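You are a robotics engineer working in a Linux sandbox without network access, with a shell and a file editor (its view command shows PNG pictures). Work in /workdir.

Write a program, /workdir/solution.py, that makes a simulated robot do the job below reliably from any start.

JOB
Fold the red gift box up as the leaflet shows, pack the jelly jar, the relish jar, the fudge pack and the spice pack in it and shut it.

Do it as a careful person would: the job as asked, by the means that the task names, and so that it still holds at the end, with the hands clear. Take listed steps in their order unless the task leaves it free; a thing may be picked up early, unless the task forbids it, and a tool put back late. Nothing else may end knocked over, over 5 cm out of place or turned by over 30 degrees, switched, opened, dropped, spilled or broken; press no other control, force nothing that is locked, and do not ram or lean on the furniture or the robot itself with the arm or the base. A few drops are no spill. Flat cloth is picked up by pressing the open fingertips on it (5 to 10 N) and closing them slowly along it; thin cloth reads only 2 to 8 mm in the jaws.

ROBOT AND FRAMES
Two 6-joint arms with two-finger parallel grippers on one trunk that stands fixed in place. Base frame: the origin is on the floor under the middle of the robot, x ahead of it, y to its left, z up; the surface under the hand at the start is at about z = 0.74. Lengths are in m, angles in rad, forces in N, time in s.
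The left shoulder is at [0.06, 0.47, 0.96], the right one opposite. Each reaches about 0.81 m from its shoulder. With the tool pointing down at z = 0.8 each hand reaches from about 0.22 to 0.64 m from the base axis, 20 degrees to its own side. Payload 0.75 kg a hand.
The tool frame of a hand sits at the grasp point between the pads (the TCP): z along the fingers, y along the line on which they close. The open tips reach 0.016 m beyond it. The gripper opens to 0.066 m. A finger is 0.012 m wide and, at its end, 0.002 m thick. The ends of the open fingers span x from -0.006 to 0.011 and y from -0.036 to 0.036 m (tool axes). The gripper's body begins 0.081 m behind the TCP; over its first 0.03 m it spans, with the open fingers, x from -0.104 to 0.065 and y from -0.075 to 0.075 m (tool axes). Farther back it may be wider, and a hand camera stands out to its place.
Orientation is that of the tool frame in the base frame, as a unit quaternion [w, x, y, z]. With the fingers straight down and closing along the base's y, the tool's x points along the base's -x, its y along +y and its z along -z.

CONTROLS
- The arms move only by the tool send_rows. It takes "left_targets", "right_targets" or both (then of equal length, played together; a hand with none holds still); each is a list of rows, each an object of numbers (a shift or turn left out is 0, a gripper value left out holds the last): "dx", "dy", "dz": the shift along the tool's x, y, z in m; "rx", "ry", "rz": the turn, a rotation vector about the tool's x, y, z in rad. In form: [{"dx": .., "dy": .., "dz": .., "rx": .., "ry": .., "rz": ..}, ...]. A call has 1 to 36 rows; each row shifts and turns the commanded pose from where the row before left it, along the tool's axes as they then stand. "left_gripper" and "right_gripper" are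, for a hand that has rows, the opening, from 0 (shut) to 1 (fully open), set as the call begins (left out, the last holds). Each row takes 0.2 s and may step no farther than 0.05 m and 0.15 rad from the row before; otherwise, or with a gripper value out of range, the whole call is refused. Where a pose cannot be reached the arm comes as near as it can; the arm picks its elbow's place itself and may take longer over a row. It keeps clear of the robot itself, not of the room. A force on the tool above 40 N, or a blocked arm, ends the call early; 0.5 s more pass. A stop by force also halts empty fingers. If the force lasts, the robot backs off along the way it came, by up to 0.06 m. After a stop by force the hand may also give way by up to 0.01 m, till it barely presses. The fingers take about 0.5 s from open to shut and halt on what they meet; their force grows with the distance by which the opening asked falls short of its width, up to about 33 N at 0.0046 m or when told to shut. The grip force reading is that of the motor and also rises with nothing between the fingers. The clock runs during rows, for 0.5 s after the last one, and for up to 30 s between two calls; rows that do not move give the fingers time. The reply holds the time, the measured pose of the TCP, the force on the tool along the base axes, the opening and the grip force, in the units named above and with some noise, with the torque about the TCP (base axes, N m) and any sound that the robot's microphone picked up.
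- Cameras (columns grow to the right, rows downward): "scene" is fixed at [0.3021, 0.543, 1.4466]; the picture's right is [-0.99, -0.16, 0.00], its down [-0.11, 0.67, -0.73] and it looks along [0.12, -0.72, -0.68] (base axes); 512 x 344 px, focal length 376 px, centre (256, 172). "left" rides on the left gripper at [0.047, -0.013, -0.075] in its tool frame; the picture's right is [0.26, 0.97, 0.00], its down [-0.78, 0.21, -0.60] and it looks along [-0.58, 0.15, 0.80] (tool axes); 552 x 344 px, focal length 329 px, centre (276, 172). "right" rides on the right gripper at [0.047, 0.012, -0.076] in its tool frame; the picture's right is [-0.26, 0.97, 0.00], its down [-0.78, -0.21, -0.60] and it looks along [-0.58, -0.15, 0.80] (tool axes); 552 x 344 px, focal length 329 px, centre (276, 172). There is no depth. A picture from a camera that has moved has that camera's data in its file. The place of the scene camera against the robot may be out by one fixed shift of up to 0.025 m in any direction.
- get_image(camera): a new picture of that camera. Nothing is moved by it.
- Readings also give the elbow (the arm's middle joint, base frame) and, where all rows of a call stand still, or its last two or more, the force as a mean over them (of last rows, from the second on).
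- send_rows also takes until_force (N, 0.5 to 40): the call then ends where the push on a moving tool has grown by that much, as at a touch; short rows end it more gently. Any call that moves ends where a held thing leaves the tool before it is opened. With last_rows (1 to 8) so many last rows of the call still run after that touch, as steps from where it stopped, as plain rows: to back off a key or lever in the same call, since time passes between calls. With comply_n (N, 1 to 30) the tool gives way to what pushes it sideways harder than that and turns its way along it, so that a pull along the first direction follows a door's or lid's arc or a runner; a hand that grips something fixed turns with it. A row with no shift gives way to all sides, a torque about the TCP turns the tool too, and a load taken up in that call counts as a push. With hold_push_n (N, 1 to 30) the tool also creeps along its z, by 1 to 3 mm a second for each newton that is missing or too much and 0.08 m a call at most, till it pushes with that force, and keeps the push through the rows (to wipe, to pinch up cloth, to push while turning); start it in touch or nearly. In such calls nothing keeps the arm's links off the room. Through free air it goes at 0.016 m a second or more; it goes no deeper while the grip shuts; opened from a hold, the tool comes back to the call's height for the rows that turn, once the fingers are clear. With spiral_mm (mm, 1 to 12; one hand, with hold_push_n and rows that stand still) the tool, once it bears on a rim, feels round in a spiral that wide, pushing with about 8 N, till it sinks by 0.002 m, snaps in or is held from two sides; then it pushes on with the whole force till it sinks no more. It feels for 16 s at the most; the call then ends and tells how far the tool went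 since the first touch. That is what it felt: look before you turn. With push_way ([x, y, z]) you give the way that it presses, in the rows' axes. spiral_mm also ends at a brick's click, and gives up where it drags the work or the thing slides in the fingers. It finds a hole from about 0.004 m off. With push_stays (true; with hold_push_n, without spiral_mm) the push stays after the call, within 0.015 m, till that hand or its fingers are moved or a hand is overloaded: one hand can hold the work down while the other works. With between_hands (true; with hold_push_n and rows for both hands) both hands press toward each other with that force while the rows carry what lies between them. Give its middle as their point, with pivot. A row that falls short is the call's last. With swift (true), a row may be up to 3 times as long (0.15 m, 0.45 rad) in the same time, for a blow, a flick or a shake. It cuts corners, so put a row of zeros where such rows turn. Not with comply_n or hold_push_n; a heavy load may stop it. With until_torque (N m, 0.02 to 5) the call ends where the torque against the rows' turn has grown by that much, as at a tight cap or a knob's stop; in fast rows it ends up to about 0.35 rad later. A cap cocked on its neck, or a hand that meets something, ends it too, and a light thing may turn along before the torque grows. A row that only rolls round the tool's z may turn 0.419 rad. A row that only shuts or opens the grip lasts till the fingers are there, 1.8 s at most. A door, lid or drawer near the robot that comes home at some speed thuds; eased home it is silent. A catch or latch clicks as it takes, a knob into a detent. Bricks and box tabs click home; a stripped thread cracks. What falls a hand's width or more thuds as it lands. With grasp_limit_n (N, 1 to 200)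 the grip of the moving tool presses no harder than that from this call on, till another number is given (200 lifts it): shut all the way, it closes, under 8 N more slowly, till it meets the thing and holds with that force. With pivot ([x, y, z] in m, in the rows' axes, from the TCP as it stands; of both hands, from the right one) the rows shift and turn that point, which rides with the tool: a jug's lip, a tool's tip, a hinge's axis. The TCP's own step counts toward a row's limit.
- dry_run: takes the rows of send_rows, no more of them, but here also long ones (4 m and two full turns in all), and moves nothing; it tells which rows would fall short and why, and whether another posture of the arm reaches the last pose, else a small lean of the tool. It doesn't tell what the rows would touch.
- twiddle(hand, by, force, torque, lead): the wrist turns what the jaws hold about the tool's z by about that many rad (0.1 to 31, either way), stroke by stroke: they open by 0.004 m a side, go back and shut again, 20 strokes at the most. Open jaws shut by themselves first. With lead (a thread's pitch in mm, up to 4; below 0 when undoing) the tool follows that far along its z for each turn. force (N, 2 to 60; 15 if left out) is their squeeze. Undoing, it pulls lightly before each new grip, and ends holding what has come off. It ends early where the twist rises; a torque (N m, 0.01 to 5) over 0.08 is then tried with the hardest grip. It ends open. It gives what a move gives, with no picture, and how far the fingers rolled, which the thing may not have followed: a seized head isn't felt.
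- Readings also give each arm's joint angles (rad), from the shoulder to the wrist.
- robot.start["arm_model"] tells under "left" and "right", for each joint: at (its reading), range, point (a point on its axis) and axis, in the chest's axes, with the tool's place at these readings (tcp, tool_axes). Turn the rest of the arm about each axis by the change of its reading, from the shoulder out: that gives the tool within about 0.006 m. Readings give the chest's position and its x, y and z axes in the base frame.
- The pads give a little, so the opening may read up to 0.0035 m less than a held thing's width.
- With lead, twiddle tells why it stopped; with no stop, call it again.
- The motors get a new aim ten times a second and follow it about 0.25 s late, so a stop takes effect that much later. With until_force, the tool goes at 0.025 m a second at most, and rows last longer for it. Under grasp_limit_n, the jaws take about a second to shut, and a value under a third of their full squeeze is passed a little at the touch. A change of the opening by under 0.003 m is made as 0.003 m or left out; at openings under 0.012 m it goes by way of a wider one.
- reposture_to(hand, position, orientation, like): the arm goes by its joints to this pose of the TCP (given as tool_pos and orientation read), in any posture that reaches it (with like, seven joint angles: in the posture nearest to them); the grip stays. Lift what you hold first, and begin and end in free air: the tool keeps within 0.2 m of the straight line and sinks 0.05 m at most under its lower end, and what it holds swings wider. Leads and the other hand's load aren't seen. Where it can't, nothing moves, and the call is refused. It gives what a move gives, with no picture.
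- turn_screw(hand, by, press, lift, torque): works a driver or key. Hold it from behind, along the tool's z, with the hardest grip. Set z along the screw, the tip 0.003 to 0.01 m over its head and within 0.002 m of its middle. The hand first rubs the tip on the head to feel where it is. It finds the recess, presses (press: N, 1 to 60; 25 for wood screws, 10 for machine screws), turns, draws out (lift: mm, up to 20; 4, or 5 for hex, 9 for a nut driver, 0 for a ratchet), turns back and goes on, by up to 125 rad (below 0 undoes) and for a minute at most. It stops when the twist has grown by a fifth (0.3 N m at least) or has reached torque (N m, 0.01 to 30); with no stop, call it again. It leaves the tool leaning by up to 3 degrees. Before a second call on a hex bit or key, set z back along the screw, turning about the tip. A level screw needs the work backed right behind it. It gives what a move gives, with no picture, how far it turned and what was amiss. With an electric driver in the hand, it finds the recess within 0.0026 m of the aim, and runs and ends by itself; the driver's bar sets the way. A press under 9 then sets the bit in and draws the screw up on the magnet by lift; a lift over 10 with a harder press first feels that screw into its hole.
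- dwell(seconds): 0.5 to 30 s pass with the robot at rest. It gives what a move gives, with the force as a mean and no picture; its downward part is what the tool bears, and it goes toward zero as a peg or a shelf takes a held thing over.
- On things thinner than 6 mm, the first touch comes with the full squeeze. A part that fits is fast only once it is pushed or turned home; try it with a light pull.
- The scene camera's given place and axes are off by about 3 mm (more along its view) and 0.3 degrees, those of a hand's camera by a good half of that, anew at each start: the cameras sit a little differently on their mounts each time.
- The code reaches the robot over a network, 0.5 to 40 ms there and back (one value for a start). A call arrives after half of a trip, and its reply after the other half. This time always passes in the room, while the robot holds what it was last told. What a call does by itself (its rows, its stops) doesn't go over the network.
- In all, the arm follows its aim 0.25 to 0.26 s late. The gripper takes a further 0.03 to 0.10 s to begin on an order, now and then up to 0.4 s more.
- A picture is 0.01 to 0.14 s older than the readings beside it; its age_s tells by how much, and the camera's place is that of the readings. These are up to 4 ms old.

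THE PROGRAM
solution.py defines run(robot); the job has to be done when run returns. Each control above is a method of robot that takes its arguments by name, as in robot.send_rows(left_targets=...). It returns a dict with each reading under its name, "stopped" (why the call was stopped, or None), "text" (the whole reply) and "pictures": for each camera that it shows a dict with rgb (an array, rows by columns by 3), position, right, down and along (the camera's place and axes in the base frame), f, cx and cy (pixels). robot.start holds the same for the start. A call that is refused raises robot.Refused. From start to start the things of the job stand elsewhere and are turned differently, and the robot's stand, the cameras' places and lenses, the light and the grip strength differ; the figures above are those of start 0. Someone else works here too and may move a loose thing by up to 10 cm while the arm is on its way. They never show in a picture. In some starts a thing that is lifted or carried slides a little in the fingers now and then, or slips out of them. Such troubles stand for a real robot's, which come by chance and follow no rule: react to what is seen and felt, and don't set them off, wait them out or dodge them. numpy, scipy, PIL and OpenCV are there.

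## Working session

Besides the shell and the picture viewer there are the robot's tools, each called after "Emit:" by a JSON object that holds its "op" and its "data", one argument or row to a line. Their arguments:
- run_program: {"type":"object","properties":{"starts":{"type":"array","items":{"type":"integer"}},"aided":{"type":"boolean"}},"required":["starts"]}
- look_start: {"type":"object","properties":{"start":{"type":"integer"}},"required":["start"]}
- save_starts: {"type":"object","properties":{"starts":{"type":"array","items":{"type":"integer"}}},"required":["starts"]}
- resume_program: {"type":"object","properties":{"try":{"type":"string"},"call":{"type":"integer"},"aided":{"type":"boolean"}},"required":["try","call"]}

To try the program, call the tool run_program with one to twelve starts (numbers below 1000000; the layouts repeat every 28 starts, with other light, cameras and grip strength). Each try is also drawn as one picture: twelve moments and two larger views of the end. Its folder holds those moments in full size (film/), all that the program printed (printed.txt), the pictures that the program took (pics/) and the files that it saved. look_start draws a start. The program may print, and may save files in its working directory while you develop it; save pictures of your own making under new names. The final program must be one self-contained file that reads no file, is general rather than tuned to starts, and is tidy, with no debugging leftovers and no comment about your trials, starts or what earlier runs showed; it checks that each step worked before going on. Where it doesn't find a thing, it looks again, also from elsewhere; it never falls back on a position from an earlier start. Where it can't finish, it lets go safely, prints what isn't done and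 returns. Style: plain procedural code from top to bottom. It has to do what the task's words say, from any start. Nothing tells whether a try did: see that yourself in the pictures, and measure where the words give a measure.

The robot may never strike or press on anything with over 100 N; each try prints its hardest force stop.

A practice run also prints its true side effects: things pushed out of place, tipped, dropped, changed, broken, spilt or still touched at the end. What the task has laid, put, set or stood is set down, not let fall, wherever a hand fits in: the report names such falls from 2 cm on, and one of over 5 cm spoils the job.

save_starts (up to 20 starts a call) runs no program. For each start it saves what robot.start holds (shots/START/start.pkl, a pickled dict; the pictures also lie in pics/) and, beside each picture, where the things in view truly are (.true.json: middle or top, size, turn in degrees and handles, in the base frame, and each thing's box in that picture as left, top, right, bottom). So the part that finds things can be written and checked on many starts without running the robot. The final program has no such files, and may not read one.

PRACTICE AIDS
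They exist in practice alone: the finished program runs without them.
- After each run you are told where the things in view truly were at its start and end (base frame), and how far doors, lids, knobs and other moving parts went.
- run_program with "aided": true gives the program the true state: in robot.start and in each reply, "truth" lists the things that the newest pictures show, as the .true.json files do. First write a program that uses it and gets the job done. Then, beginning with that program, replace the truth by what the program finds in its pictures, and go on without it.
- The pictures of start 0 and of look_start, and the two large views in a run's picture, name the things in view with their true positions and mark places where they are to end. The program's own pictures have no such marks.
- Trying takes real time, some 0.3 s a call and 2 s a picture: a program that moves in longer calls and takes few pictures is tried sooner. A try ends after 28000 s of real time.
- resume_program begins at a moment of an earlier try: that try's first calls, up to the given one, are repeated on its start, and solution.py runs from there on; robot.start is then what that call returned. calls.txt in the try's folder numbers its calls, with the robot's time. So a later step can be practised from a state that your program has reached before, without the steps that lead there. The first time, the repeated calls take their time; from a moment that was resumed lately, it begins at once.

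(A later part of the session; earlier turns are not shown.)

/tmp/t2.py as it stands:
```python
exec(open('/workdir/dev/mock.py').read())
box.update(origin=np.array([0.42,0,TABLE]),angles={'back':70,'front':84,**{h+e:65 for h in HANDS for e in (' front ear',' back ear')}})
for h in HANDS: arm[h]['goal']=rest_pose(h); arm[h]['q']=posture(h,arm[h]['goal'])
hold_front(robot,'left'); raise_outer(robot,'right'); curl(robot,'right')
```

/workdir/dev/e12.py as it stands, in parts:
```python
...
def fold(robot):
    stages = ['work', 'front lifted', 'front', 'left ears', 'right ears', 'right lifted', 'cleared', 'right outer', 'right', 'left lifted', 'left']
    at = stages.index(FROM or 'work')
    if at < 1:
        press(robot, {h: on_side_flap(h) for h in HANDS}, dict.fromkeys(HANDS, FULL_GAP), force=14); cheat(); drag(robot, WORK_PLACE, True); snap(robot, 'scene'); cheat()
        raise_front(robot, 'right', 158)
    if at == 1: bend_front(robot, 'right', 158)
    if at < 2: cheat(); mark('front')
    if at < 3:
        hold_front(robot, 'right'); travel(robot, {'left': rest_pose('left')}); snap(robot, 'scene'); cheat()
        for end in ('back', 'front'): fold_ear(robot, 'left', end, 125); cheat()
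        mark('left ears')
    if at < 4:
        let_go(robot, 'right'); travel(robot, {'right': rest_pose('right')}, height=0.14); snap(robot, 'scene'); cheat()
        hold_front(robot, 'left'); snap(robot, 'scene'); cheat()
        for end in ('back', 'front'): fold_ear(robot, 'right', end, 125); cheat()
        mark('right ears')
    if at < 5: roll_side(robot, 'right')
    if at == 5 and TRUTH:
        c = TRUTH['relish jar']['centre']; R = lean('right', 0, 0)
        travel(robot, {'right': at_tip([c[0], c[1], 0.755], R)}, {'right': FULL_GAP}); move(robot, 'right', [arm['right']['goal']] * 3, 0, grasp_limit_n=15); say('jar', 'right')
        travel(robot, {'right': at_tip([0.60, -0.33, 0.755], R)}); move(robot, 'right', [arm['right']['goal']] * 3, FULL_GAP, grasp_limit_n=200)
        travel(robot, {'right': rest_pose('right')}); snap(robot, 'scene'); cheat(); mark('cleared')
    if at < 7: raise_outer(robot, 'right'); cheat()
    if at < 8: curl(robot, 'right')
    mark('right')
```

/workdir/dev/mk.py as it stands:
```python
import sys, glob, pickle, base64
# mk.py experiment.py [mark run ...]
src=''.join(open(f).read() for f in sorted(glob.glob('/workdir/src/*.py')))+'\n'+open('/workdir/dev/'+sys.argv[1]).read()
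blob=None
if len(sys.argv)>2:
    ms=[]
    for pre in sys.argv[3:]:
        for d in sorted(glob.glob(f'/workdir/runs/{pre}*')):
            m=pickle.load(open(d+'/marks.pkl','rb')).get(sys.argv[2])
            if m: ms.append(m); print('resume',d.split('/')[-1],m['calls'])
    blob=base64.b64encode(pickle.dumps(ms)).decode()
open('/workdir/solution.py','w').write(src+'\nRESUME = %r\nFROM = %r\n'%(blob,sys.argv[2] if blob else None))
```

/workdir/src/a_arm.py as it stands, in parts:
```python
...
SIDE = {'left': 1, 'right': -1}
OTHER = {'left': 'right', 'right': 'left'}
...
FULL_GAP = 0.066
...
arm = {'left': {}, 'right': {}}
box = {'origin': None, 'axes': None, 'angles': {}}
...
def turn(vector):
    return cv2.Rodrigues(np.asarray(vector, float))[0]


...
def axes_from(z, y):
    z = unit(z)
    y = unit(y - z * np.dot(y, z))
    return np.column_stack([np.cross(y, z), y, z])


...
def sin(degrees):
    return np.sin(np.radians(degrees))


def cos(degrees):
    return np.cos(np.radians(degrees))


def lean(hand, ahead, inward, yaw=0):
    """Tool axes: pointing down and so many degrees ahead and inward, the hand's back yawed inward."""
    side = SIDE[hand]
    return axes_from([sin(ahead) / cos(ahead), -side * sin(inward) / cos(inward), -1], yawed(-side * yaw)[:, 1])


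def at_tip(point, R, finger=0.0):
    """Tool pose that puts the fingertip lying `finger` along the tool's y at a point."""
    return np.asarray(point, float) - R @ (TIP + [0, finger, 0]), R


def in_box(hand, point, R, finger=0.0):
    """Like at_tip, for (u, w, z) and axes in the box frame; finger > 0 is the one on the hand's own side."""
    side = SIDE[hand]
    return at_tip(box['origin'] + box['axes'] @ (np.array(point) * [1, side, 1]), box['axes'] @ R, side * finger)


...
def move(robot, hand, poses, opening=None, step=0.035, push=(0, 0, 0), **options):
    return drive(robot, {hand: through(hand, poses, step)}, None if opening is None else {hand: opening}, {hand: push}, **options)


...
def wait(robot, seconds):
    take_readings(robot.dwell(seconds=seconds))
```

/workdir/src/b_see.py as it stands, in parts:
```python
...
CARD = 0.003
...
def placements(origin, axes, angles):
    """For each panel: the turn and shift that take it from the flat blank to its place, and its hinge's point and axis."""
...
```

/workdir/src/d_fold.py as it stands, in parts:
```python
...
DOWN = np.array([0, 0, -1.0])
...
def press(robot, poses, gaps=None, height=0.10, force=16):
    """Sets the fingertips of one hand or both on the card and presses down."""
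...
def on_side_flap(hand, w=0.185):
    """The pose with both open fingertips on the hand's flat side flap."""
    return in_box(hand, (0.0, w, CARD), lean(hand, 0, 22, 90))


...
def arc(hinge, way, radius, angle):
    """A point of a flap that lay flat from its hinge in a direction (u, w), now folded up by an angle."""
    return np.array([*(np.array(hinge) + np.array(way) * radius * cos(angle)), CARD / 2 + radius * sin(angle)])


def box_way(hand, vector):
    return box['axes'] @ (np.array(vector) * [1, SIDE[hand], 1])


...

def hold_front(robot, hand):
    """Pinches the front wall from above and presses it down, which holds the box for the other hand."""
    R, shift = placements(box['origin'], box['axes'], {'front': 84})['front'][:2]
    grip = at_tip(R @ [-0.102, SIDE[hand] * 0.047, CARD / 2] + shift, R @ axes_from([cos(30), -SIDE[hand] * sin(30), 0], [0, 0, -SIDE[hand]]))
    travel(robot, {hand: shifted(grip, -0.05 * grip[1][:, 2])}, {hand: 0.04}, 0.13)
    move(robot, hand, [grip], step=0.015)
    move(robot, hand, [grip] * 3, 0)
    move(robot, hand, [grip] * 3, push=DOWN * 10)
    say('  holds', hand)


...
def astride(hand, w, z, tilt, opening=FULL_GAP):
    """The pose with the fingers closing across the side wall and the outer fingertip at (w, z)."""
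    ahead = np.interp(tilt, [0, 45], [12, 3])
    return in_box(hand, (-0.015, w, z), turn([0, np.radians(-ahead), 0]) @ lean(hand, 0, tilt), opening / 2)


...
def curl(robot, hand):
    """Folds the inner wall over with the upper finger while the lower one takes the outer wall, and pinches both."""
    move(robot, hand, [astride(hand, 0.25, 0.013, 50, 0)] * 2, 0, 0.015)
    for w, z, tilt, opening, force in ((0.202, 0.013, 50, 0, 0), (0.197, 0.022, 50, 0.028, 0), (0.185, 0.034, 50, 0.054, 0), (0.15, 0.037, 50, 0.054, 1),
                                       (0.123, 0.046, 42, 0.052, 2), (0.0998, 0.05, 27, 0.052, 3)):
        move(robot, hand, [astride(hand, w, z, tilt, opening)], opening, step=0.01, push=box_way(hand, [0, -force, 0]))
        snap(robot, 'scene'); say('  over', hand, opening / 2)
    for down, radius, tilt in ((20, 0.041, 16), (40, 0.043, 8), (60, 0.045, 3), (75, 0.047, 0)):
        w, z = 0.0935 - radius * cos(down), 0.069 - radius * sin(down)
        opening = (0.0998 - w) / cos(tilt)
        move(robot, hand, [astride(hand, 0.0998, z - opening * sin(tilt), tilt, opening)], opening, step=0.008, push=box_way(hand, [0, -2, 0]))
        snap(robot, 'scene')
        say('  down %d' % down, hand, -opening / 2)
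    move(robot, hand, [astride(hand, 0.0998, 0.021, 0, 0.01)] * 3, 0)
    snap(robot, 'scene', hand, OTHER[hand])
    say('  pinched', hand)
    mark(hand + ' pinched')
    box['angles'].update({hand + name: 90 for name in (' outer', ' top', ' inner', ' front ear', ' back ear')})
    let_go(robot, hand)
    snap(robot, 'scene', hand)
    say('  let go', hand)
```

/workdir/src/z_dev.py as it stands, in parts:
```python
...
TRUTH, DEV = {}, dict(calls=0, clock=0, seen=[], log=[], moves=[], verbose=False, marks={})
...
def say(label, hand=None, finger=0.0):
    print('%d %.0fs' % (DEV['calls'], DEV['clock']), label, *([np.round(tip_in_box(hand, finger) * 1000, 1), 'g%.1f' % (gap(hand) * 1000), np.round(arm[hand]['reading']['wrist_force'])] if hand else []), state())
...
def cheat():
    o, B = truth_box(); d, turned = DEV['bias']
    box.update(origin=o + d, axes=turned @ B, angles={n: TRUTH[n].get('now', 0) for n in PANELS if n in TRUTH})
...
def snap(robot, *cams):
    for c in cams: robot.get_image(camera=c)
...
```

View /workdir/v/a.png

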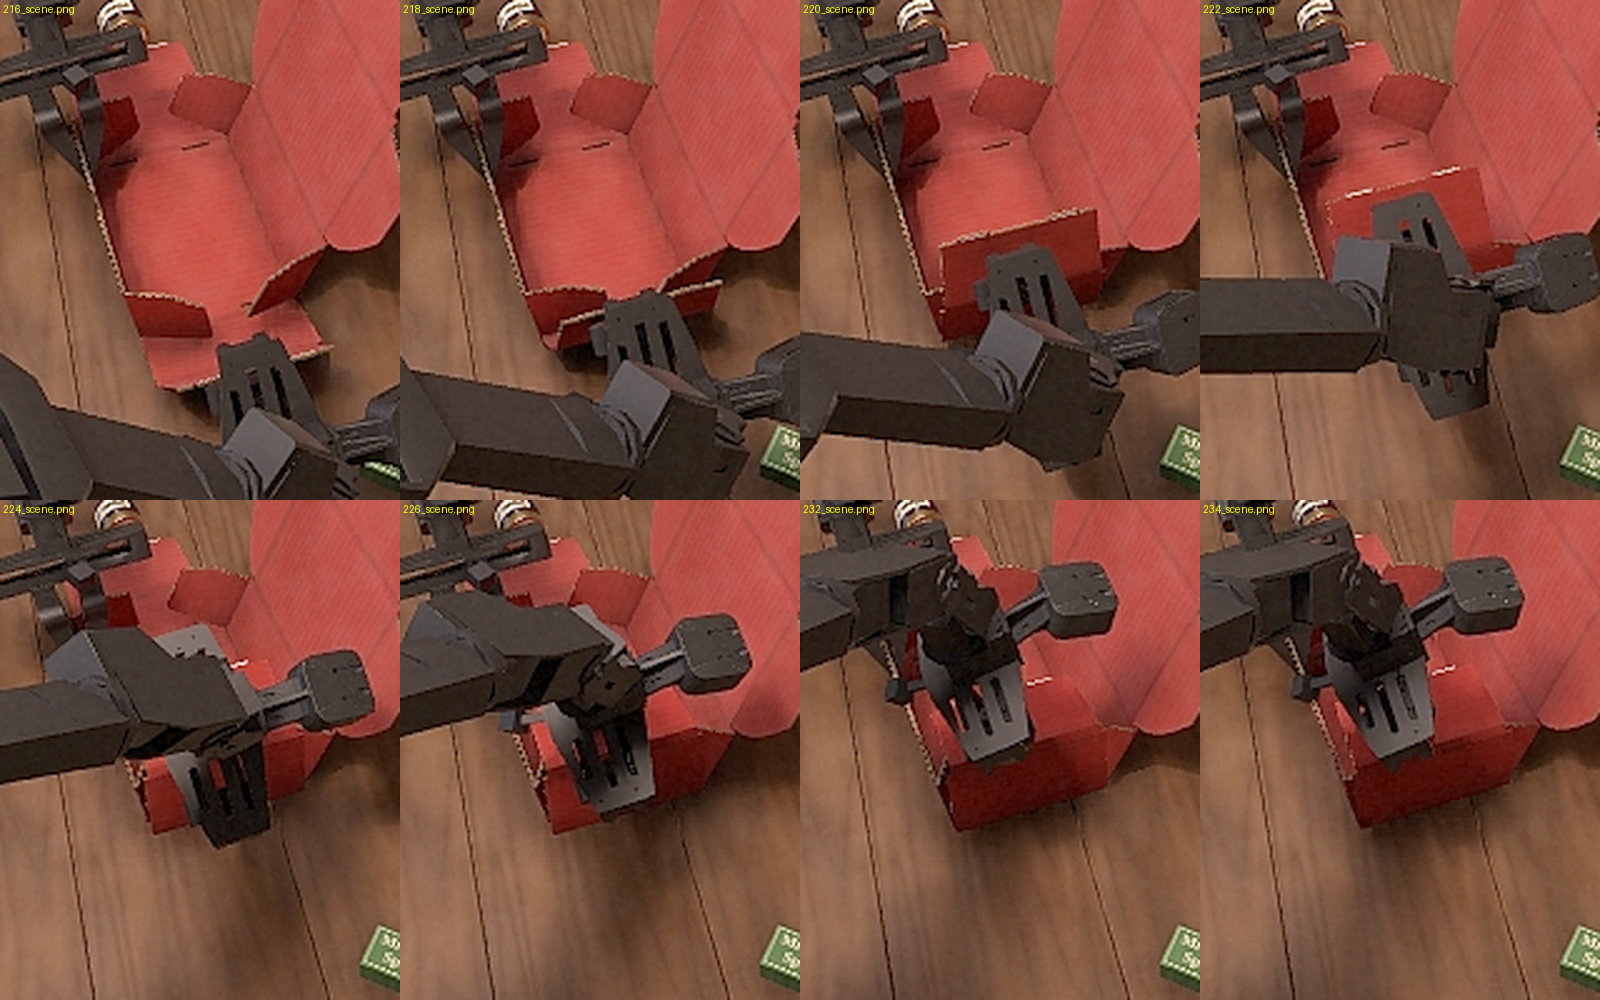

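```bash
cd /workdir; python3 - <<'E'
s=open('src/d_fold.py').read()
i=s.index("    move(robot, hand, [astride(hand, 0.25, 0.013, 50, 0)]"); j=s.index("    move(robot, hand, [astride(hand, 0.0998, 0.021, 0, 0.01)] * 3, 0)")
s=s[:i]+'''    def over(outer, inner, radius, tilt, opening):
        top = outer + 0.3 * (inner - outer)
        w = 0.0983 + 0.0649 * cos(outer) + 0.0068 * cos(top) + radius * cos(inner) + CARD / 2 * sin(inner)
        z = CARD / 2 + 0.0649 * sin(outer) + 0.0068 * sin(top) + radius * sin(inner) - CARD / 2 * cos(inner)
        return astride(hand, w + opening * cos(tilt), z - opening * sin(tilt), tilt, opening)
    move(robot, hand, [over(12, 24, 0.09, 48, 0.056)] * 2, 0.056, 0.015)
    for stage, force in (([(16, 28, 0.056, 48), (30, 48, 0.056, 50)], 0), ([(38, 75, 0.056, 50), (40, 95, 0.056, 50)], 0.5), ([(41, 120, 0.055, 50), (45, 143, 0.054, 50)], 1),
                         ([(66, 160, 0.05, 42)], 1.5), ([(85, 178, 0.047, 32)], 2)):
        move(robot, hand, [over(*point, 0.056) for point in stage], step=0.008, push=box_way(hand, [0, -force, 0]))
        snap(robot, 'scene'); say('  over', hand, -0.028)
    for inner, tilt, opening in ((200, 20, 0.049), (225, 8, 0.037), (250, 0, 0.021)):
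        move(robot, hand, [over(86, inner, 0.047, tilt, opening)], opening, step=0.008, push=box_way(hand, [0, -1, 0]))
        snap(robot, 'scene')
        say('  down %d' % inner, hand, -opening / 2)
'''+s[j:]
s=s.replace('''    R, shift = placements(box['origin'], box['axes'], {'front': 84})['front'][:2]
    grip = at_tip(R @ [-0.102, SIDE[hand] * 0.047, CARD / 2] + shift, R @ axes_from([cos(30), -SIDE[hand] * sin(30), 0], [0, 0, -SIDE[hand]]))
''','''    grip = front_grip(hand, 84)
''').replace('''    move(robot, hand, [grip] * 3, push=DOWN * 10)''','''    move(robot, hand, [front_grip(hand, 89)] * 3, push=DOWN * 10)''').replace('''def hold_front(''','''def front_grip(hand, angle):
    R, shift = placements(box['origin'], box['axes'], {'front': angle})['front'][:2]
    return at_tip(R @ [-0.102, SIDE[hand] * 0.047, CARD / 2] + shift, R @ axes_from([cos(30), -SIDE[hand] * sin(30), 0], [0, 0, -SIDE[hand]]))


def hold_front(''')
open('src/d_fold.py','w').write(s)
s=open('dev/e12.py').read()
s=s.replace("    if at < 8: curl","""    if at == 7:
        cheat(); p, R = arm['left']['goal']; T = turn(box['axes'][:, 1] * np.radians(6)); o = box['origin'] + box['axes'] @ [-0.064, 0, 0.0015]
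        move(robot, 'left', [(o + T @ (p - o), T @ R)] * 3, push=DOWN * 10); snap(robot, 'scene'); cheat(); say('upright')
    if at < 8: curl""")
open('dev/e12.py','w').write(s)
E
python3 dev/mk.py e12.py 'right outer' 025_start3; python3 /tmp/t2.py | grep '?'
```

```text
resume 025_start3 178
```

Emit:
{"op": "resume_program", "data": {
  "try": "025_start3",
  "call": 178,
  "aided": true
}}

```text
start 3: the program ran to its end; ended at 305 s after 28 calls; force stops 0; side effects: gift box front is still touched; picture: runs/027_start3/film.png
truly, at the start (base frame, m): red gift box middle [0.305, -0.045, 0.741], turned -96.0 degrees; jelly jar middle [0.422, 0.243, 0.76], turned 3.0 degrees; red gift box inside top [0.309, -0.046, 0.743], turned -96.0 degrees; relish jar middle [0.455, -0.271, 0.76], turned 12.0 degrees; fudge pack middle [0.574, 0.194, 0.75], turned 5.0 degrees; spice pack middle [0.546, -0.253, 0.75], turned -39.0 degrees; red gift box right outer wall middle [0.291, -0.176, 0.741], turned to 0.0 degrees (shut 90.0, open 0.0); red gift box right back ear middle [0.386, -0.179, 0.741], turned to 0.0 degrees (shut 90.0, open 0.0); red gift box right wall top middle [0.287, -0.211, 0.741], turned to 0.0 degrees (shut 90.0, open 0.0); red gift box back wall middle [0.401, -0.056, 0.741], turned to -0.0 degrees (shut 90.0, open 0.0); red gift box right inner wall middle [0.283, -0.246, 0.741], turned to 0.0 degrees (shut 90.0, open 0.0); red gift box left wall top middle [0.323, 0.121, 0.741], turned to 0.0 degrees (shut 90.0, open 0.0); red gift box left inner wall middle [0.327, 0.156, 0.741], turned to 0.0 degrees (shut 90.0, open 0.0); red gift box left outer wall middle [0.319, 0.085, 0.741], turned to 0.0 degrees (shut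 90.0, open 0.0); red gift box right front ear middle [0.197, -0.158, 0.741], turned to -0.0 degrees (shut 90.0, open 0.0); red gift box front wall middle [0.209, -0.035, 0.741], turned to 0.0 degrees (shut 90.0, open 0.0)
truly, at the end (base frame, m): red gift box middle [0.433, 0.006, 0.741], turned -86.0 degrees; jelly jar middle [0.419, 0.259, 0.761], turned -175.0 degrees; red gift box inside top [0.437, 0.006, 0.743], turned -86.0 degrees; relish jar middle [0.597, -0.329, 0.76], turned 6.0 degrees; spice pack middle [0.544, -0.253, 0.75], turned -39.0 degrees; red gift box left front ear middle [0.387, 0.11, 0.772], turned to 65.1 degrees (shut 90.0, open 0.0); red gift box front wall middle [0.37, 0.001, 0.774], turned to 91.3 degrees (shut 90.0, open 0.0); red gift box right front ear middle [0.406, -0.093, 0.772], turned to 85.8 degrees (shut 90.0, open 0.0); red gift box right outer wall middle [0.443, -0.123, 0.751], turned to 17.6 degrees (shut 90.0, open 0.0); red gift box right back ear middle [0.494, -0.096, 0.781], turned to 65.6 degrees (shut 90.0, open 0.0); red gift box right wall top middle [0.445, -0.157, 0.762], turned to 1.1 degrees (shut 90.0, open 0.0); red gift box left outer wall middle [0.422, 0.137, 0.742], turned to 0.1 degrees (shut 90.0, open 0.0); red gift box right inner wall middle [0.448, -0.188, 0.78], turned to 12.0 degrees (shut 90.0, open 0.0); red gift box left back ear middle [0.477, 0.116, 0.781], turned to 66.0 degrees (shut 90.0, open 0.0); red gift box right lid wing middle [0.557, -0.096, 0.859], turned to 0.8 degrees (shut 90.0, open 0.0); red gift box back wall middle [0.51, 0.012, 0.771], turned to 65.8 degrees (shut 90.0, open 0.0)
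truly, parts that move: red gift box right outer wall turns from 90 (shut) to 0 (open) degrees: 0 at the start, 0 to 26 on the way, 17.6 at the end; red gift box right back ear turns from 90 (shut) to 0 (open) degrees: 0 at the start, 0 to 65.6 on the way, 65.6 at the end; red gift box right wall top turns from 90 (shut) to 0 (open) degrees: 0 at the start, 0 to 1.1 on the way, 1.1 at the end; red gift box back wall turns from 90 (shut) to 0 (open) degrees: -0 at the start, -0 to 65.8 on the way, 65.8 at the end; red gift box right inner wall turns from 90 (shut) to 0 (open) degrees: 0 at the start, 0 to 12 on the way, 12 at the end; red gift box left wall top turns from 90 (shut) to 0 (open) degrees: 0 at the start, -0.3 to 0 on the way, -0.3 at the end; red gift box left inner wall turns from 90 (shut) to 0 (open) degrees: 0 at the start, 0 to 0.3 on the way, 0.3 at the end; red gift box left outer wall turns from 90 (shut) to 0 (open) degrees: 0 at the start, 0 to 0.2 on the way, 0.1 at the end
181 287s upright front=89 back=66 lfe=65 lbe=66 rfe=68 rbe=66 ro=9 ri=12 | 432 6 741 y5 t0
184 291s   over [-18.3 198.4  77.3] g56.0 [ 3.  1. -9.] front=90 back=66 lfe=65 lbe=66 rfe=68 rbe=66 ro=8 ri=12 | 432 6 741 y5 t0
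186 293s   over [-19.4 147.  105.5] g56.0 [-2. -1. -3.] front=90 back=66 lfe=65 lbe=66 rfe=68 rbe=66 ro=7 ri=12 | 432 6 741 y5 t0
188 295s   over [-20.9 102.   87.7] g56.0 [-7. -5.  4.] front=90 back=66 lfe=65 lbe=66 rfe=68 rbe=66 ro=7 ri=12 | 432 6 741 y5 t0
190 296s   over [-22.   75.8  83.6] g56.0 [ 2.  1. -8.] front=90 back=66 lfe=65 lbe=66 rfe=68 rbe=66 ro=7 ri=12 | 433 6 741 y5 t0
192 298s   over [-22.6  51.7  74.5] g56.0 [-8. -7.  4.] front=90 back=66 lfe=65 lbe=66 rfe=85 rbe=66 ro=18 ri=12 | 433 6 741 y4 t0
194 299s   down 200 [-20.8  53.5  56.2] g49.0 [-9. -8.  3.] front=90 back=66 lfe=65 lbe=66 rfe=85 rbe=66 ro=18 ri=12 | 433 6 741 y4 t0
196 300s   down 225 [-18.8  63.8  38.2] g37.1 [ -9. -10.   2.] front=90 back=66 lfe=65 lbe=66 rfe=84 rbe=66 ro=18 ri=12 | 433 6 741 y4 t0
198 301s   down 250 [-17.8  80.6  26.6] g21.1 [ -8. -10.   3.] front=90 back=66 lfe=65 lbe=66 rfe=83 rbe=66 ro=18 ri=12 | 433 6 741 y4 t0
202 302s   pinched [-15.7  92.1  24.8] g1.8 [ 1.  4. 11.] front=92 back=66 lfe=65 lbe=66 rfe=92 rbe=66 ro=18 ri=12 | 433 6 741 y4 t0
202 302s == right pinched front=92 back=66 lfe=65 lbe=66 rfe=92 rbe=66 ro=18 ri=12 | 433 6 741 y4 t0
206 305s   let go [-28.7  98.1  75.2] g39.8 [ 9. 11. -6.] front=91 back=66 lfe=65 lbe=66 rfe=86 rbe=66 ro=18 ri=12 | 433 6 741 y4 t0
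206 305s == right front=91 back=66 lfe=65 lbe=66 rfe=86 rbe=66 ro=18 ri=12 | 433 6 741 y4 t0
```

```bash
cd /workdir; python3 - <<'E'
s=open('dev/e12.py').read()
i=s.index("    if at == 7:"); j=s.index("    if at < 8: curl")
open('dev/e12.py','w').write(s[:i]+s[j:])
s=open('src/d_fold.py').read()
open('src/d_fold.py','w').write(s.replace("front_grip(hand, 89)","grip"))
E
python3 dev/mk.py e12.py 'right outer' 025_start3
```

```text
resume 025_start3 178
```

Emit:
{"op": "resume_program", "data": {
  "try": "025_start3",
  "call": 178,
  "aided": true
}}

```text
start 3: the program ran to its end; ended at 304 s after 26 calls; force stops 2, the hardest at 40 N; side effects: gift box front is still touched; picture: runs/028_start3/film.png
truly, at the start (base frame, m): red gift box middle [0.305, -0.045, 0.741], turned -96.0 degrees; jelly jar middle [0.422, 0.243, 0.76], turned 3.0 degrees; red gift box inside top [0.309, -0.046, 0.743], turned -96.0 degrees; relish jar middle [0.455, -0.271, 0.76], turned 12.0 degrees; fudge pack middle [0.574, 0.194, 0.75], turned 5.0 degrees; spice pack middle [0.546, -0.253, 0.75], turned -39.0 degrees; red gift box right outer wall middle [0.291, -0.176, 0.741], turned to 0.0 degrees (shut 90.0, open 0.0); red gift box right back ear middle [0.386, -0.179, 0.741], turned to 0.0 degrees (shut 90.0, open 0.0); red gift box right wall top middle [0.287, -0.211, 0.741], turned to 0.0 degrees (shut 90.0, open 0.0); red gift box back wall middle [0.401, -0.056, 0.741], turned to -0.0 degrees (shut 90.0, open 0.0); red gift box right inner wall middle [0.283, -0.246, 0.741], turned to 0.0 degrees (shut 90.0, open 0.0); red gift box left wall top middle [0.323, 0.121, 0.741], turned to 0.0 degrees (shut 90.0, open 0.0); red gift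 box left inner wall middle [0.327, 0.156, 0.741], turned to 0.0 degrees (shut 90.0, open 0.0); red gift box left outer wall middle [0.319, 0.085, 0.741], turned to 0.0 degrees (shut 90.0, open 0.0); red gift box right front ear middle [0.197, -0.158, 0.741], turned to -0.0 degrees (shut 90.0, open 0.0); red gift box front wall middle [0.209, -0.035, 0.741], turned to 0.0 degrees (shut 90.0, open 0.0)
truly, at the end (base frame, m): red gift box middle [0.44, 0.014, 0.742], turned -83.0 degrees; jelly jar middle [0.416, 0.267, 0.761], turned -172.0 degrees; relish jar middle [0.597, -0.329, 0.76], turned 6.0 degrees; spice pack middle [0.544, -0.253, 0.75], turned -39.0 degrees; red gift box left front ear middle [0.386, 0.116, 0.775], turned to 65.0 degrees (shut 90.0, open 0.0); red gift box front wall middle [0.373, 0.006, 0.774], turned to 84.5 degrees (shut 90.0, open 0.0); red gift box right inner wall middle [0.456, -0.117, 0.827], turned to 46.9 degrees (shut 90.0, open 0.0); red gift box right wall top middle [0.457, -0.127, 0.794], turned to 14.0 degrees (shut 90.0, open 0.0); red gift box right front ear middle [0.413, -0.089, 0.775], turned to 82.3 degrees (shut 90.0, open 0.0); red gift box left outer wall middle [0.424, 0.144, 0.742], turned to 0.1 degrees (shut 90.0, open 0.0); red gift box right outer wall middle [0.454, -0.105, 0.766], turned to 49.6 degrees (shut 90.0, open 0.0); red gift box right back ear middle [0.504, -0.084, 0.781], turned to 68.3 degrees (shut 90.0, open 0.0); red gift box left back ear middle [0.48, 0.126, 0.781], turned to 65.9 degrees (shut 90.0, open 0.0); red gift box right lid wing middle [0.568, -0.083, 0.859], turned to 0.8 degrees (shut 90.0, open 0.0); red gift box back wall middle [0.517, 0.023, 0.771], turned to 65.9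 degrees (shut 90.0, open 0.0); red gift box left inner wall middle [0.416, 0.215, 0.742], turned to 0.2 degrees (shut 90.0, open 0.0)
truly, parts that move: red gift box right outer wall turns from 90 (shut) to 0 (open) degrees: 0 at the start, 0 to 93.5 on the way, 49.6 at the end; red gift box right back ear turns from 90 (shut) to 0 (open) degrees: 0 at the start, 0 to 100 on the way, 68.3 at the end; red gift box right wall top turns from 90 (shut) to 0 (open) degrees: 0 at the start, 0 to 32.7 on the way, 14 at the end; red gift box back wall turns from 90 (shut) to 0 (open) degrees: -0 at the start, -0 to 65.9 on the way, 65.9 at the end; red gift box right inner wall turns from 90 (shut) to 0 (open) degrees: 0 at the start, 0 to 84.4 on the way, 46.9 at the end; red gift box left wall top turns from 90 (shut) to 0 (open) degrees: 0 at the start, -0.3 to 0 on the way, -0.3 at the end; red gift box left inner wall turns from 90 (shut) to 0 (open) degrees: 0 at the start, 0 to 0.3 on the way, 0.2 at the end; red gift box left outer wall turns from 90 (shut) to 0 (open) degrees: 0 at the start, 0 to 0.2 on the way, 0.1 at the end
182 290s   over [-17.4 200.   77. ] g56.0 [  7.   1. -10.] front=82 back=66 lfe=65 lbe=66 rfe=69 rbe=66 ro=25 rt=6 ri=20 | 432 6 741 y5 t0
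184 292s   over [-19.5 149.2 103.8] g56.0 [ 0. -2. -5.] front=83 back=65 lfe=65 lbe=66 rfe=82 rbe=72 ro=55? rt=5? ri=18 | 432 6 741 y4 t0
186 294s   over [-19.3 105.1  87.3] g56.0 [-7. -5.  5.] front=83 back=65 lfe=65 lbe=66 rfe=88 rbe=85 ro=81 rt=6 ri=19 | 432 6 741 y4 t0
188 295s   over [-17.8  83.6  82.1] g55.6 [ 0. -5. -6.] front=83 back=65 lfe=65 lbe=66 rfe=109 rbe=96 ro=92 rt=14 ri=27 | 433 7 741 y5 t0
190 296s   over [-12.   60.7  77.9] g55.8 [ -6. -10.   7.] front=83 back=66 lfe=65 lbe=66 rfe=110 rbe=100 ro=92 rt=33? ri=43 | 435 10 741 y6 t0
192 297s   down 200 [-10.2  56.2  68.2] g49.0 [ -6. -11.  14.] front=83 back=66 lfe=65 lbe=66 rfe=115 rbe=98 ro=93 rt=19 ri=78 | 435 10 741 y6 t0
194 298s   down 225 [-10.   55.8  67.1] g36.4 [-14. -17.  26.] front=83 back=66 lfe=65 lbe=66 rfe=127 rbe=98 ro=94 rt=14 ri=84 | 435 10 741 y6 t0
   ! call 195 ['stopped in row 2 (right hand): the force on the tool passed its limit at 40 N (the readings are from after the stop); the commanded pose is now the measured one']
196 299s   down 250 [-8.  64.2 67.2] g43.2 [6. 8. 4.] front=83 back=66 lfe=65 lbe=66 rfe=106 rbe=95 ro=92 rt=14 ri=84 | 435 10 741 y6 t0
   ! call 197 ['stopped in row 4 (right hand): the force on the tool passed its limit at 40 N (the readings are from after the stop); the commanded pose is now the measured one']
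200 301s   pinched [ 2.6 82.  75. ] g16.4 [4. 3. 3.] front=84 back=66 lfe=65 lbe=66 rfe=89? rbe=89 ro=88 rt=21 ri=69 | 440 15 741 y8 t0
200 301s == right pinched front=84 back=66 lfe=65 lbe=66 rfe=89? rbe=89 ro=88 rt=21 ri=69 | 440 15 741 y8 t0
204 304s   let go [-18.1  84.4 123.9] g40.3 [ 9. 12. -4.] front=84 back=66 lfe=65 lbe=66 rfe=82 rbe=68 ro=50 rt=14 ri=47 | 440 14 742 y7 t0
204 304s == right front=84 back=66 lfe=65 lbe=66 rfe=82 rbe=68 ro=50 rt=14 ri=47 | 440 14 742 y7 t0
```

```bash
cd /workdir; python3 - <<'E'
s=open('src/d_fold.py').read()
i=s.index("    move(robot, hand, [over(12, 24, 0.09, 48, 0.056)]"); j=s.index("    move(robot, hand, [astride(hand, 0.0998, 0.021, 0, 0.01)] * 3, 0)")
s=s[:i]+'''    move(robot, hand, [over(12, 24, 0.09, 48, 0.054)] * 2, 0.054, 0.015)
    move(robot, hand, [over(16, 28, 0.056, 48, 0.054), over(35, 52, 0.056, 46, 0.054), over(54, 76, 0.057, 42, 0.054)], step=0.01)
    snap(robot, 'scene'); say('  over', hand, -0.027)
    other = OTHER[hand]
    move(robot, other, [front_grip(other, 90)] * 2, push=DOWN * 10)
    for stage, force in (([(66, 95, 0.057, 38)], 0.5), ([(72, 120, 0.057, 35)], 1), ([(73, 145, 0.056, 35)], 1), ([(77, 165, 0.053, 32)], 1), ([(86, 180, 0.05, 30)], 1)):
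        move(robot, hand, [over(*point, FULL_GAP) for point in stage], FULL_GAP, step=0.008, push=box_way(hand, [0, -force, 0]))
        snap(robot, 'scene'); say('  over', hand, -0.033)
    for inner, tilt, opening in ((200, 20, 0.053), (225, 8, 0.039), (250, 0, 0.022)):
        move(robot, hand, [over(86, inner, 0.049, tilt, opening)], opening, step=0.008, push=box_way(hand, [0, -1, 0]))
        snap(robot, 'scene')
        say('  down %d' % inner, hand, -opening / 2)
'''+s[j:]
open('src/d_fold.py','w').write(s)
E
python3 dev/mk.py e12.py 'right outer' 025_start3; python3 /tmp/t2.py | grep '?'
```

```text
resume 025_start3 178
```

Emit:
{"op": "resume_program", "data": {
  "try": "025_start3",
  "call": 178,
  "aided": true
}}

```text
start 3: the program ran to its end; ended at 305 s after 29 calls; force stops 2, the hardest at 40 N; side effects: gift box front is still touched; gift box right inner is still touched; picture: runs/029_start3/film.png
truly, at the start (base frame, m): red gift box middle [0.305, -0.045, 0.741], turned -96.0 degrees; jelly jar middle [0.422, 0.243, 0.76], turned 3.0 degrees; red gift box inside top [0.309, -0.046, 0.743], turned -96.0 degrees; relish jar middle [0.455, -0.271, 0.76], turned 12.0 degrees; fudge pack middle [0.574, 0.194, 0.75], turned 5.0 degrees; spice pack middle [0.546, -0.253, 0.75], turned -39.0 degrees; red gift box right outer wall middle [0.291, -0.176, 0.741], turned to 0.0 degrees (shut 90.0, open 0.0); red gift box right back ear middle [0.386, -0.179, 0.741], turned to 0.0 degrees (shut 90.0, open 0.0); red gift box right wall top middle [0.287, -0.211, 0.741], turned to 0.0 degrees (shut 90.0, open 0.0); red gift box back wall middle [0.401, -0.056, 0.741], turned to -0.0 degrees (shut 90.0, open 0.0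); red gift box right inner wall middle [0.283, -0.246, 0.741], turned to 0.0 degrees (shut 90.0, open 0.0); red gift box left wall top middle [0.323, 0.121, 0.741], turned to 0.0 degrees (shut 90.0, open 0.0); red gift box left inner wall middle [0.327, 0.156, 0.741], turned to 0.0 degrees (shut 90.0, open 0.0); red gift box left outer wall middle [0.319, 0.085, 0.741], turned to 0.0 degrees (shut 90.0, open 0.0); red gift box right front ear middle [0.197, -0.158, 0.741], turned to -0.0 degrees (shut 90.0, open 0.0); red gift box front wall middle [0.209, -0.035, 0.741], turned to 0.0 degrees (shut 90.0, open 0.0)
truly, at the end (base frame, m): red gift box middle [0.438, 0.011, 0.741], turned -83.0 degrees; jelly jar middle [0.417, 0.264, 0.761], turned -173.0 degrees; relish jar middle [0.597, -0.329, 0.76], turned 6.0 degrees; spice pack middle [0.544, -0.253, 0.75], turned -39.0 degrees; red gift box left front ear middle [0.388, 0.113, 0.773], turned to 65.1 degrees (shut 90.0, open 0.0); red gift box front wall middle [0.374, 0.004, 0.774], turned to 90.2 degrees (shut 90.0, open 0.0); red gift box right inner wall middle [0.452, -0.109, 0.83], turned to 58.1 degrees (shut 90.0, open 0.0); red gift box right wall top middle [0.453, -0.124, 0.799], turned to 5.7 degrees (shut 90.0, open 0.0); red gift box right front ear middle [0.414, -0.088, 0.773], turned to 87.6 degrees (shut 90.0, open 0.0); red gift box left outer wall middle [0.423, 0.141, 0.742], turned to 0.2 degrees (shut 90.0, open 0.0); red gift box right outer wall middle [0.451, -0.104, 0.769], turned to 56.8 degrees (shut 90.0, open 0.0); red gift box right back ear middle [0.501, -0.086, 0.781], turned to 73.1 degrees (shut 90.0, open 0.0); red gift box left back ear middle [0.478, 0.123, 0.781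], turned to 66.0 degrees (shut 90.0, open 0.0); red gift box right lid wing middle [0.565, -0.086, 0.859], turned to 0.8 degrees (shut 90.0, open 0.0); red gift box back wall middle [0.514, 0.02, 0.771], turned to 66.3 degrees (shut 90.0, open 0.0); red gift box left inner wall middle [0.415, 0.212, 0.742], turned to 0.2 degrees (shut 90.0, open 0.0)
truly, parts that move: red gift box right outer wall turns from 90 (shut) to 0 (open) degrees: 0 at the start, 0 to 90.5 on the way, 56.8 at the end; red gift box right back ear turns from 90 (shut) to 0 (open) degrees: 0 at the start, 0 to 92.6 on the way, 73.1 at the end; red gift box right wall top turns from 90 (shut) to 0 (open) degrees: 0 at the start, 0 to 17.7 on the way, 5.7 at the end; red gift box back wall turns from 90 (shut) to 0 (open) degrees: -0 at the start, -0 to 66.3 on the way, 66.3 at the end; red gift box right inner wall turns from 90 (shut) to 0 (open) degrees: 0 at the start, 0 to 99.2 on the way, 58.1 at the end; red gift box left wall top turns from 90 (shut) to 0 (open) degrees: 0 at the start, -0.3 to 0 on the way, -0.3 at the end; red gift box left inner wall turns from 90 (shut) to 0 (open) degrees: 0 at the start, 0 to 0.3 on the way, 0.2 at the end; red gift box left outer wall turns from 90 (shut) to 0 (open) degrees: 0 at the start, 0 to 0.2 on the way, 0.2 at the end
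182 290s   over [-20.1 156.5 112.7] g53.8 [ 1. -0. -7.] front=82 back=66 lfe=65 lbe=66 rfe=82 rbe=70 ro=53? rt=5? ri=18 | 432 6 741 y4 t0
185 293s   over [-20.6 124.2 123.1] g65.9 [ 2. -1. -6.] front=90 back=65 lfe=65 lbe=66 rfe=88 rbe=78 ro=53? rt=5? ri=19 | 432 6 741 y4 t0
187 294s   over [-21.5  92.5 118.7] g65.9 [-7. -6.  3.] front=90 back=65 lfe=65 lbe=66 rfe=89 rbe=86 ro=82 rt=5? ri=21 | 433 6 741 y4 t0
189 295s   over [-20.5  71.2 103.7] g66.1 [-8. -6.  5.] front=90 back=65 lfe=65 lbe=66 rfe=90 rbe=91 ro=90 rt=5? ri=29 | 433 6 741 y5 t0
191 296s   over [-19.8  59.5  89. ] g66.1 [-7. -5.  6.] front=90 back=65 lfe=65 lbe=66 rfe=90 rbe=92 ro=90 rt=18 ri=48 | 433 6 741 y5 t0
193 298s   over [-18.9  51.6  74.3] g65.9 [-7. -8.  5.] front=90 back=65 lfe=65 lbe=66 rfe=90 rbe=93 ro=90 rt=18 ri=71 | 433 6 741 y5 t0
195 298s   down 200 [-16.9  50.3  65. ] g52.9 [-10. -11.  12.] front=90 back=66 lfe=65 lbe=66 rfe=90 rbe=92 ro=90 rt=10 ri=90 | 433 6 741 y5 t0
197 300s   down 225 [-13.7  54.5  62.2] g45.2 [-16. -18.  26.] front=90 back=66 lfe=65 lbe=66 rfe=90 rbe=90 ro=90 rt=5 ri=99 | 434 8 741 y5 t0
   ! call 198 ['stopped in row 2 (right hand): the force on the tool passed its limit at 40 N (the readings are from after the stop); the commanded pose is now the measured one']
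199 300s   down 250 [-11.5  62.1  62.5] g54.4 [7. 8. 3.] front=90 back=66 lfe=65 lbe=66 rfe=90 rbe=91 ro=90 rt=8 ri=94 | 435 8 741 y6 t0
   ! call 200 ['stopped in row 4 (right hand): the force on the tool passed its limit at 40 N (the readings are from after the stop); the commanded pose is now the measured one']
203 302s   pinched [-4.9 74.8 65.8] g38.3 [ 2.  2. -0.] front=90 back=66 lfe=65 lbe=66 rfe=90? rbe=90 ro=90 rt=8 ri=94 | 438 11 741 y7 t0
203 302s == right pinched front=90 back=66 lfe=65 lbe=66 rfe=90? rbe=90 ro=90 rt=8 ri=94 | 438 11 741 y7 t0
207 305s   let go [-22.2  81.6 117.5] g40.9 [10. 11. -4.] front=90 back=66 lfe=65 lbe=66 rfe=88 rbe=73 ro=57 rt=6 ri=58 | 438 11 741 y7 t0
207 305s == right front=90 back=66 lfe=65 lbe=66 rfe=88 rbe=73 ro=57 rt=6 ri=58 | 438 11 741 y7 t0
```

```bash
cd /workdir; for r in 017_start3 017_start26 018_start26 018_start3; do echo == $r; grep -E "fold|held|return|let go|==" runs/$r/printed.txt | cut -c1-150; done; ls runs/018_start26
```

```text
== 017_start3
19 14s == survey  | 305 -45 741 y-6 t0
23 24s == dragged  | 285 -2 742 y1 t0
39 51s   fold [ 25 -20  36   0] [191.4 106.9  45.9] g1.8 [ 14.  -8. -10.] back=3 lw=30 rt=2 ri=2 | 285 -4 756 y0 t6
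40 53s   fold [ 50 -35  28   0] [173.3 113.1  74.2] g2.0 [ 15.  -7. -12.] back=13 lid=3 lw=21 rfe=2 rt=3 ri=3 | 277 -3 761 y2 t7
41 55s   fold [ 90 -48  12  10] [124.7 119.2 117.4] g2.0 [13. -5. -9.] back=39 lid=5 lw=4 rfe=3 ro=3 rt=2 ri=2 | 263 -1 757 y6 t7
42 57s   fold [130 -55   0  25] [ 61.  124.2 126.9] g2.0 [10.  5. -1.] back=39? lid=5 lw=-3 | 263 0 742 y6 t0
43 59s   fold [155 -60 -15  25] [ 46.9 121.7 120.8] g2.9 [10.  6. 20.] back=39? lid=46 lw=-12 | 263 0 741 y6 t0
47 78s   return [102.  118.3 127.1] g2.0 [-7.  8.  5.] back=45 lid=19 lw=-8 rfe=2 ro=2 rt=2 | 262 0 754 y6 t5
48 79s   let go [104.  168.6 141.3] g66.1 [ 9. -4. -8.] back=45? lid=26 | 262 0 742 y6 t0
49 79s == back back=45? lid=26 | 262 0 742 y6 t0
56 87s == work back=45? lid=26? | 280 4 742 y7 t0
78 128s   let go [-9.7 28.  40.2] g65.9 [-2. -9.  3.] back=28 lid=26? | 279 6 741 y7 t0
79 128s == front back=28 lid=26? | 279 6 741 y7 t0
== 017_start26
19 15s == survey  | 290 10 741 y-4 t0
23 24s == dragged  | 280 1 742 y-1 t0
39 52s   fold [ 25 -20  36   0] [197.1 111.1  47.3] g2.0 [ 16.  -6. -10.] back=3 lw=29 ro=2 rt=2 ri=2 | 279 -3 757 y-1 t6
40 54s   fold [ 50 -35  28   0] [178.4 117.   77.4] g2.0 [ 14.  -6. -11.] back=13 lid=4 lw=21 ro=2 rt=3 ri=3 | 270 -1 760 y1 t7
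41 56s   fold [ 90 -48  12  10] [128.6 121.8 121.2] g2.0 [13. -4. -9.] back=39 lid=6 lw=5 rfe=4 ro=4 | 258 1 755 y4 t6
42 58s   fold [130 -55   0  25] [ 65.6 126.1 133.4] g2.0 [10.  5.  3.] back=39? lid=8 lw=-3 | 258 2 741 y4 t0
43 60s   fold [165 -60 -15  25] [ 25.6 119.1 110.2] g6.7 [13.  1. 14.] back=39? lid=85 lw=-22 | 258 2 742 y4 t0
47 78s   return [106.3 120.9 128.6] g2.0 [-6.  8.  6.] back=38 lid=28 lw=-8 rfe=3 ro=4 | 255 1 753 y5 t5
48 80s   let go [105.1 170.3 144.1] g65.9 [10. -4. -8.] back=38? lid=40 lw=-4 | 255 1 742 y5 t0
49 80s == back back=29 lid=40 lw=-4 | 255 1 742 y5 t0
56 91s == work back=29? lid=40? lw=-4 | 371 -3 741 y7 t0
72 137s   let go [-42.   32.5 110.2] g65.7 [ 0.  2. -7.] back=25 lid=44? lw=-4 | 368 21 742 y9 t0
73 137s == front back=25 lid=44? lw=-4 | 368 21 742 y9 t0
== 018_start26
19 14s == survey  | 290 10 741 y-4 t0
23 24s == dragged  | 281 1 742 y-1 t0
38 54s   fold 30 [ 90.7 111.5  35.8] g2.0 [10. -5. -6.] back=27 lbe=43 | 282 2 743 y-1 t1
39 56s   fold 60 [ 83.1 113.3  43.2] g2.0 [ 8. -4. -8.] back=56 lbe=27 | 290 1 743 y-2 t1
40 58s   fold 90 [100.1 116.8  44.1] g2.0 [-8.  3.  7.] back=87 lbe=7 | 319 2 743 y-3 t1
41 61s   fold 120 [125.6 116.1  42.7] g2.0 [-4.  1.  0.] back=118 lbe=-11 | 351 5 743 y-7 t1
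42 64s   fold 150 [116.4 115.5  38.1] g2.3 [ 8. -4. -4.] front=2 back=141 lbe=-30 | 356 3 744 y-5 t2
44 79s   held [ 34.2 112.3  38. ] g2.0 [ 3. -4. -3.] front=2 back=143 lbe=-30 | 352 4 744 y-7 t2
45 83s   return [ 62.8 116.8  43.4] g2.0 [ 2.  0. -8.] back=90 lbe=12 lo=2 lt=2 | 356 5 756 y-7 t6
45 83s == upright back=90 lbe=12 lo=2 lt=2 | 356 5 756 y-7 t6
46 85s   let go [ 57.9 166.7  75.7] g40.0 [  8.  -4. -10.] back=83 lbe=6 | 356 5 741 y-7 t0
47 85s == back back=83 lbe=6 | 356 5 741 y-7 t0
51 97s == work back=83? lbe=6 | 390 0 741 y-1 t0
66 145s   let go [-56.4  35.3 108.3] g66.1 [ 1.  1. -7.] back=79 lbe=6 | 389 2 742 y-1 t0
67 145s == front back=79 lbe=6 | 389 2 742 y-1 t0
== 018_start3
19 14s == survey  | 305 -45 741 y-6 t0
23 24s == dragged  | 286 -5 742 y1 t0
38 54s   fold 30 [ 92.3 111.2  36.4] g2.0 [11. -6. -6.] back=27 lbe=43 | 284 -6 742 y0 t0
39 56s   fold 60 [ 86.6 113.3  44.4] g2.0 [ 8. -5. -6.] back=57 lbe=29 | 293 -6 742 y-1 t0
40 58s   fold 90 [100.7 114.8  47.3] g2.0 [-7.  2.  7.] back=86 lbe=13 | 313 -1 742 y-7 t0
41 61s   fold 120 [128.5 114.4  42.7] g2.0 [-5.  5.  0.] back=117 lbe=-8 | 351 -1 742 y-9 t0
42 62s   fold 140 [119.8 113.9  39.3] g2.0 [ 8. -3. -7.] back=136 lbe=-23 | 356 -4 742 y-6 t1
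44 93s   held [ 39.6 113.9  41.3] g2.0 [ 3. -1. -2.] back=135 lbe=-23 | 356 -4 743 y-6 t1
45 96s   return [ 66.8 117.9  46.4] g1.8 [ 3.  1. -6.] back=89 lbe=6 lo=2 lt=2 | 374 -11 755 y1 t6
45 96s == upright back=89 lbe=6 lo=2 lt=2 | 374 -11 755 y1 t6
46 98s   let go [ 57.6 166.2  77.5] g39.8 [  9.  -3. -10.] back=77 lbe=6 | 374 -11 741 y1 t0
47 98s == back back=77 lbe=6 | 374 -11 741 y1 t0
51 110s == work back=77? lbe=6 | 401 -1 742 y1 t0
66 172s   let go [-52.1  33.9 110. ] g66.1 [ 3.  5. -7.] back=75 lbe=6 | 400 1 742 y1 t0
67 172s == front back=75 lbe=6 | 400 1 742 y1 t0
calls.txt
film
film.png
log.pkl
marks.pkl
moves.pkl
pics
printed.txt
solution.py
```

```bash
cd /workdir; cat > dev/e13.py <<'E'
def experiment(robot):
    hand, other, over = 'right', 'left', 150
    snap(robot, 'scene'); cheat()
    press(robot, {other: on_side_flap(other)}, {other: FULL_GAP}, height=0.12, force=19)
    poses, angles = [], np.r_[4, 4, np.linspace(10, over, 20)]
    for a, radius in zip(angles, np.r_[0.074, 0.064, np.interp(angles[2:], [10, 90], [0.058, 0.053])]):
        s = np.clip((a - 40) / 100, 0, 1)
        point = arc((-0.064, 0.03 - 0.035 * s), (-1, 0), radius, a)
        poses.append(in_box(hand, point, lean(hand, 14 + 10 * s, 0, -83 + 12 * s), 0.022))
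    move(robot, hand, poses[:1], 0.044, step=0.012)
    first = 0
    for hold, watch in ((0, 20), (20, 60), (120, 120)):
        move(robot, hand, poses[first:])
        for k in range(0, hold, 20): wait(robot, 20)
        snap(robot, hand); say('held %d' % hold, hand, 0.022)
        first = 7
        move(robot, hand, poses[:first - 1:-1])
        t = 0
        for dt in (0.5, 4, 15, 20, 20, 30, 30):
            if t >= watch - 1: break
            wait(robot, dt); t += dt; snap(robot, hand); print('    %.0f' % t, TRUTH['front']['now'], 'front' in DEV['seen'], TRUTH['back']['now'], 'back' in DEV['seen'])
E
python3 dev/mk.py e13.py 'front lifted' 024_start3
```

```text
resume 024_start3 78
```

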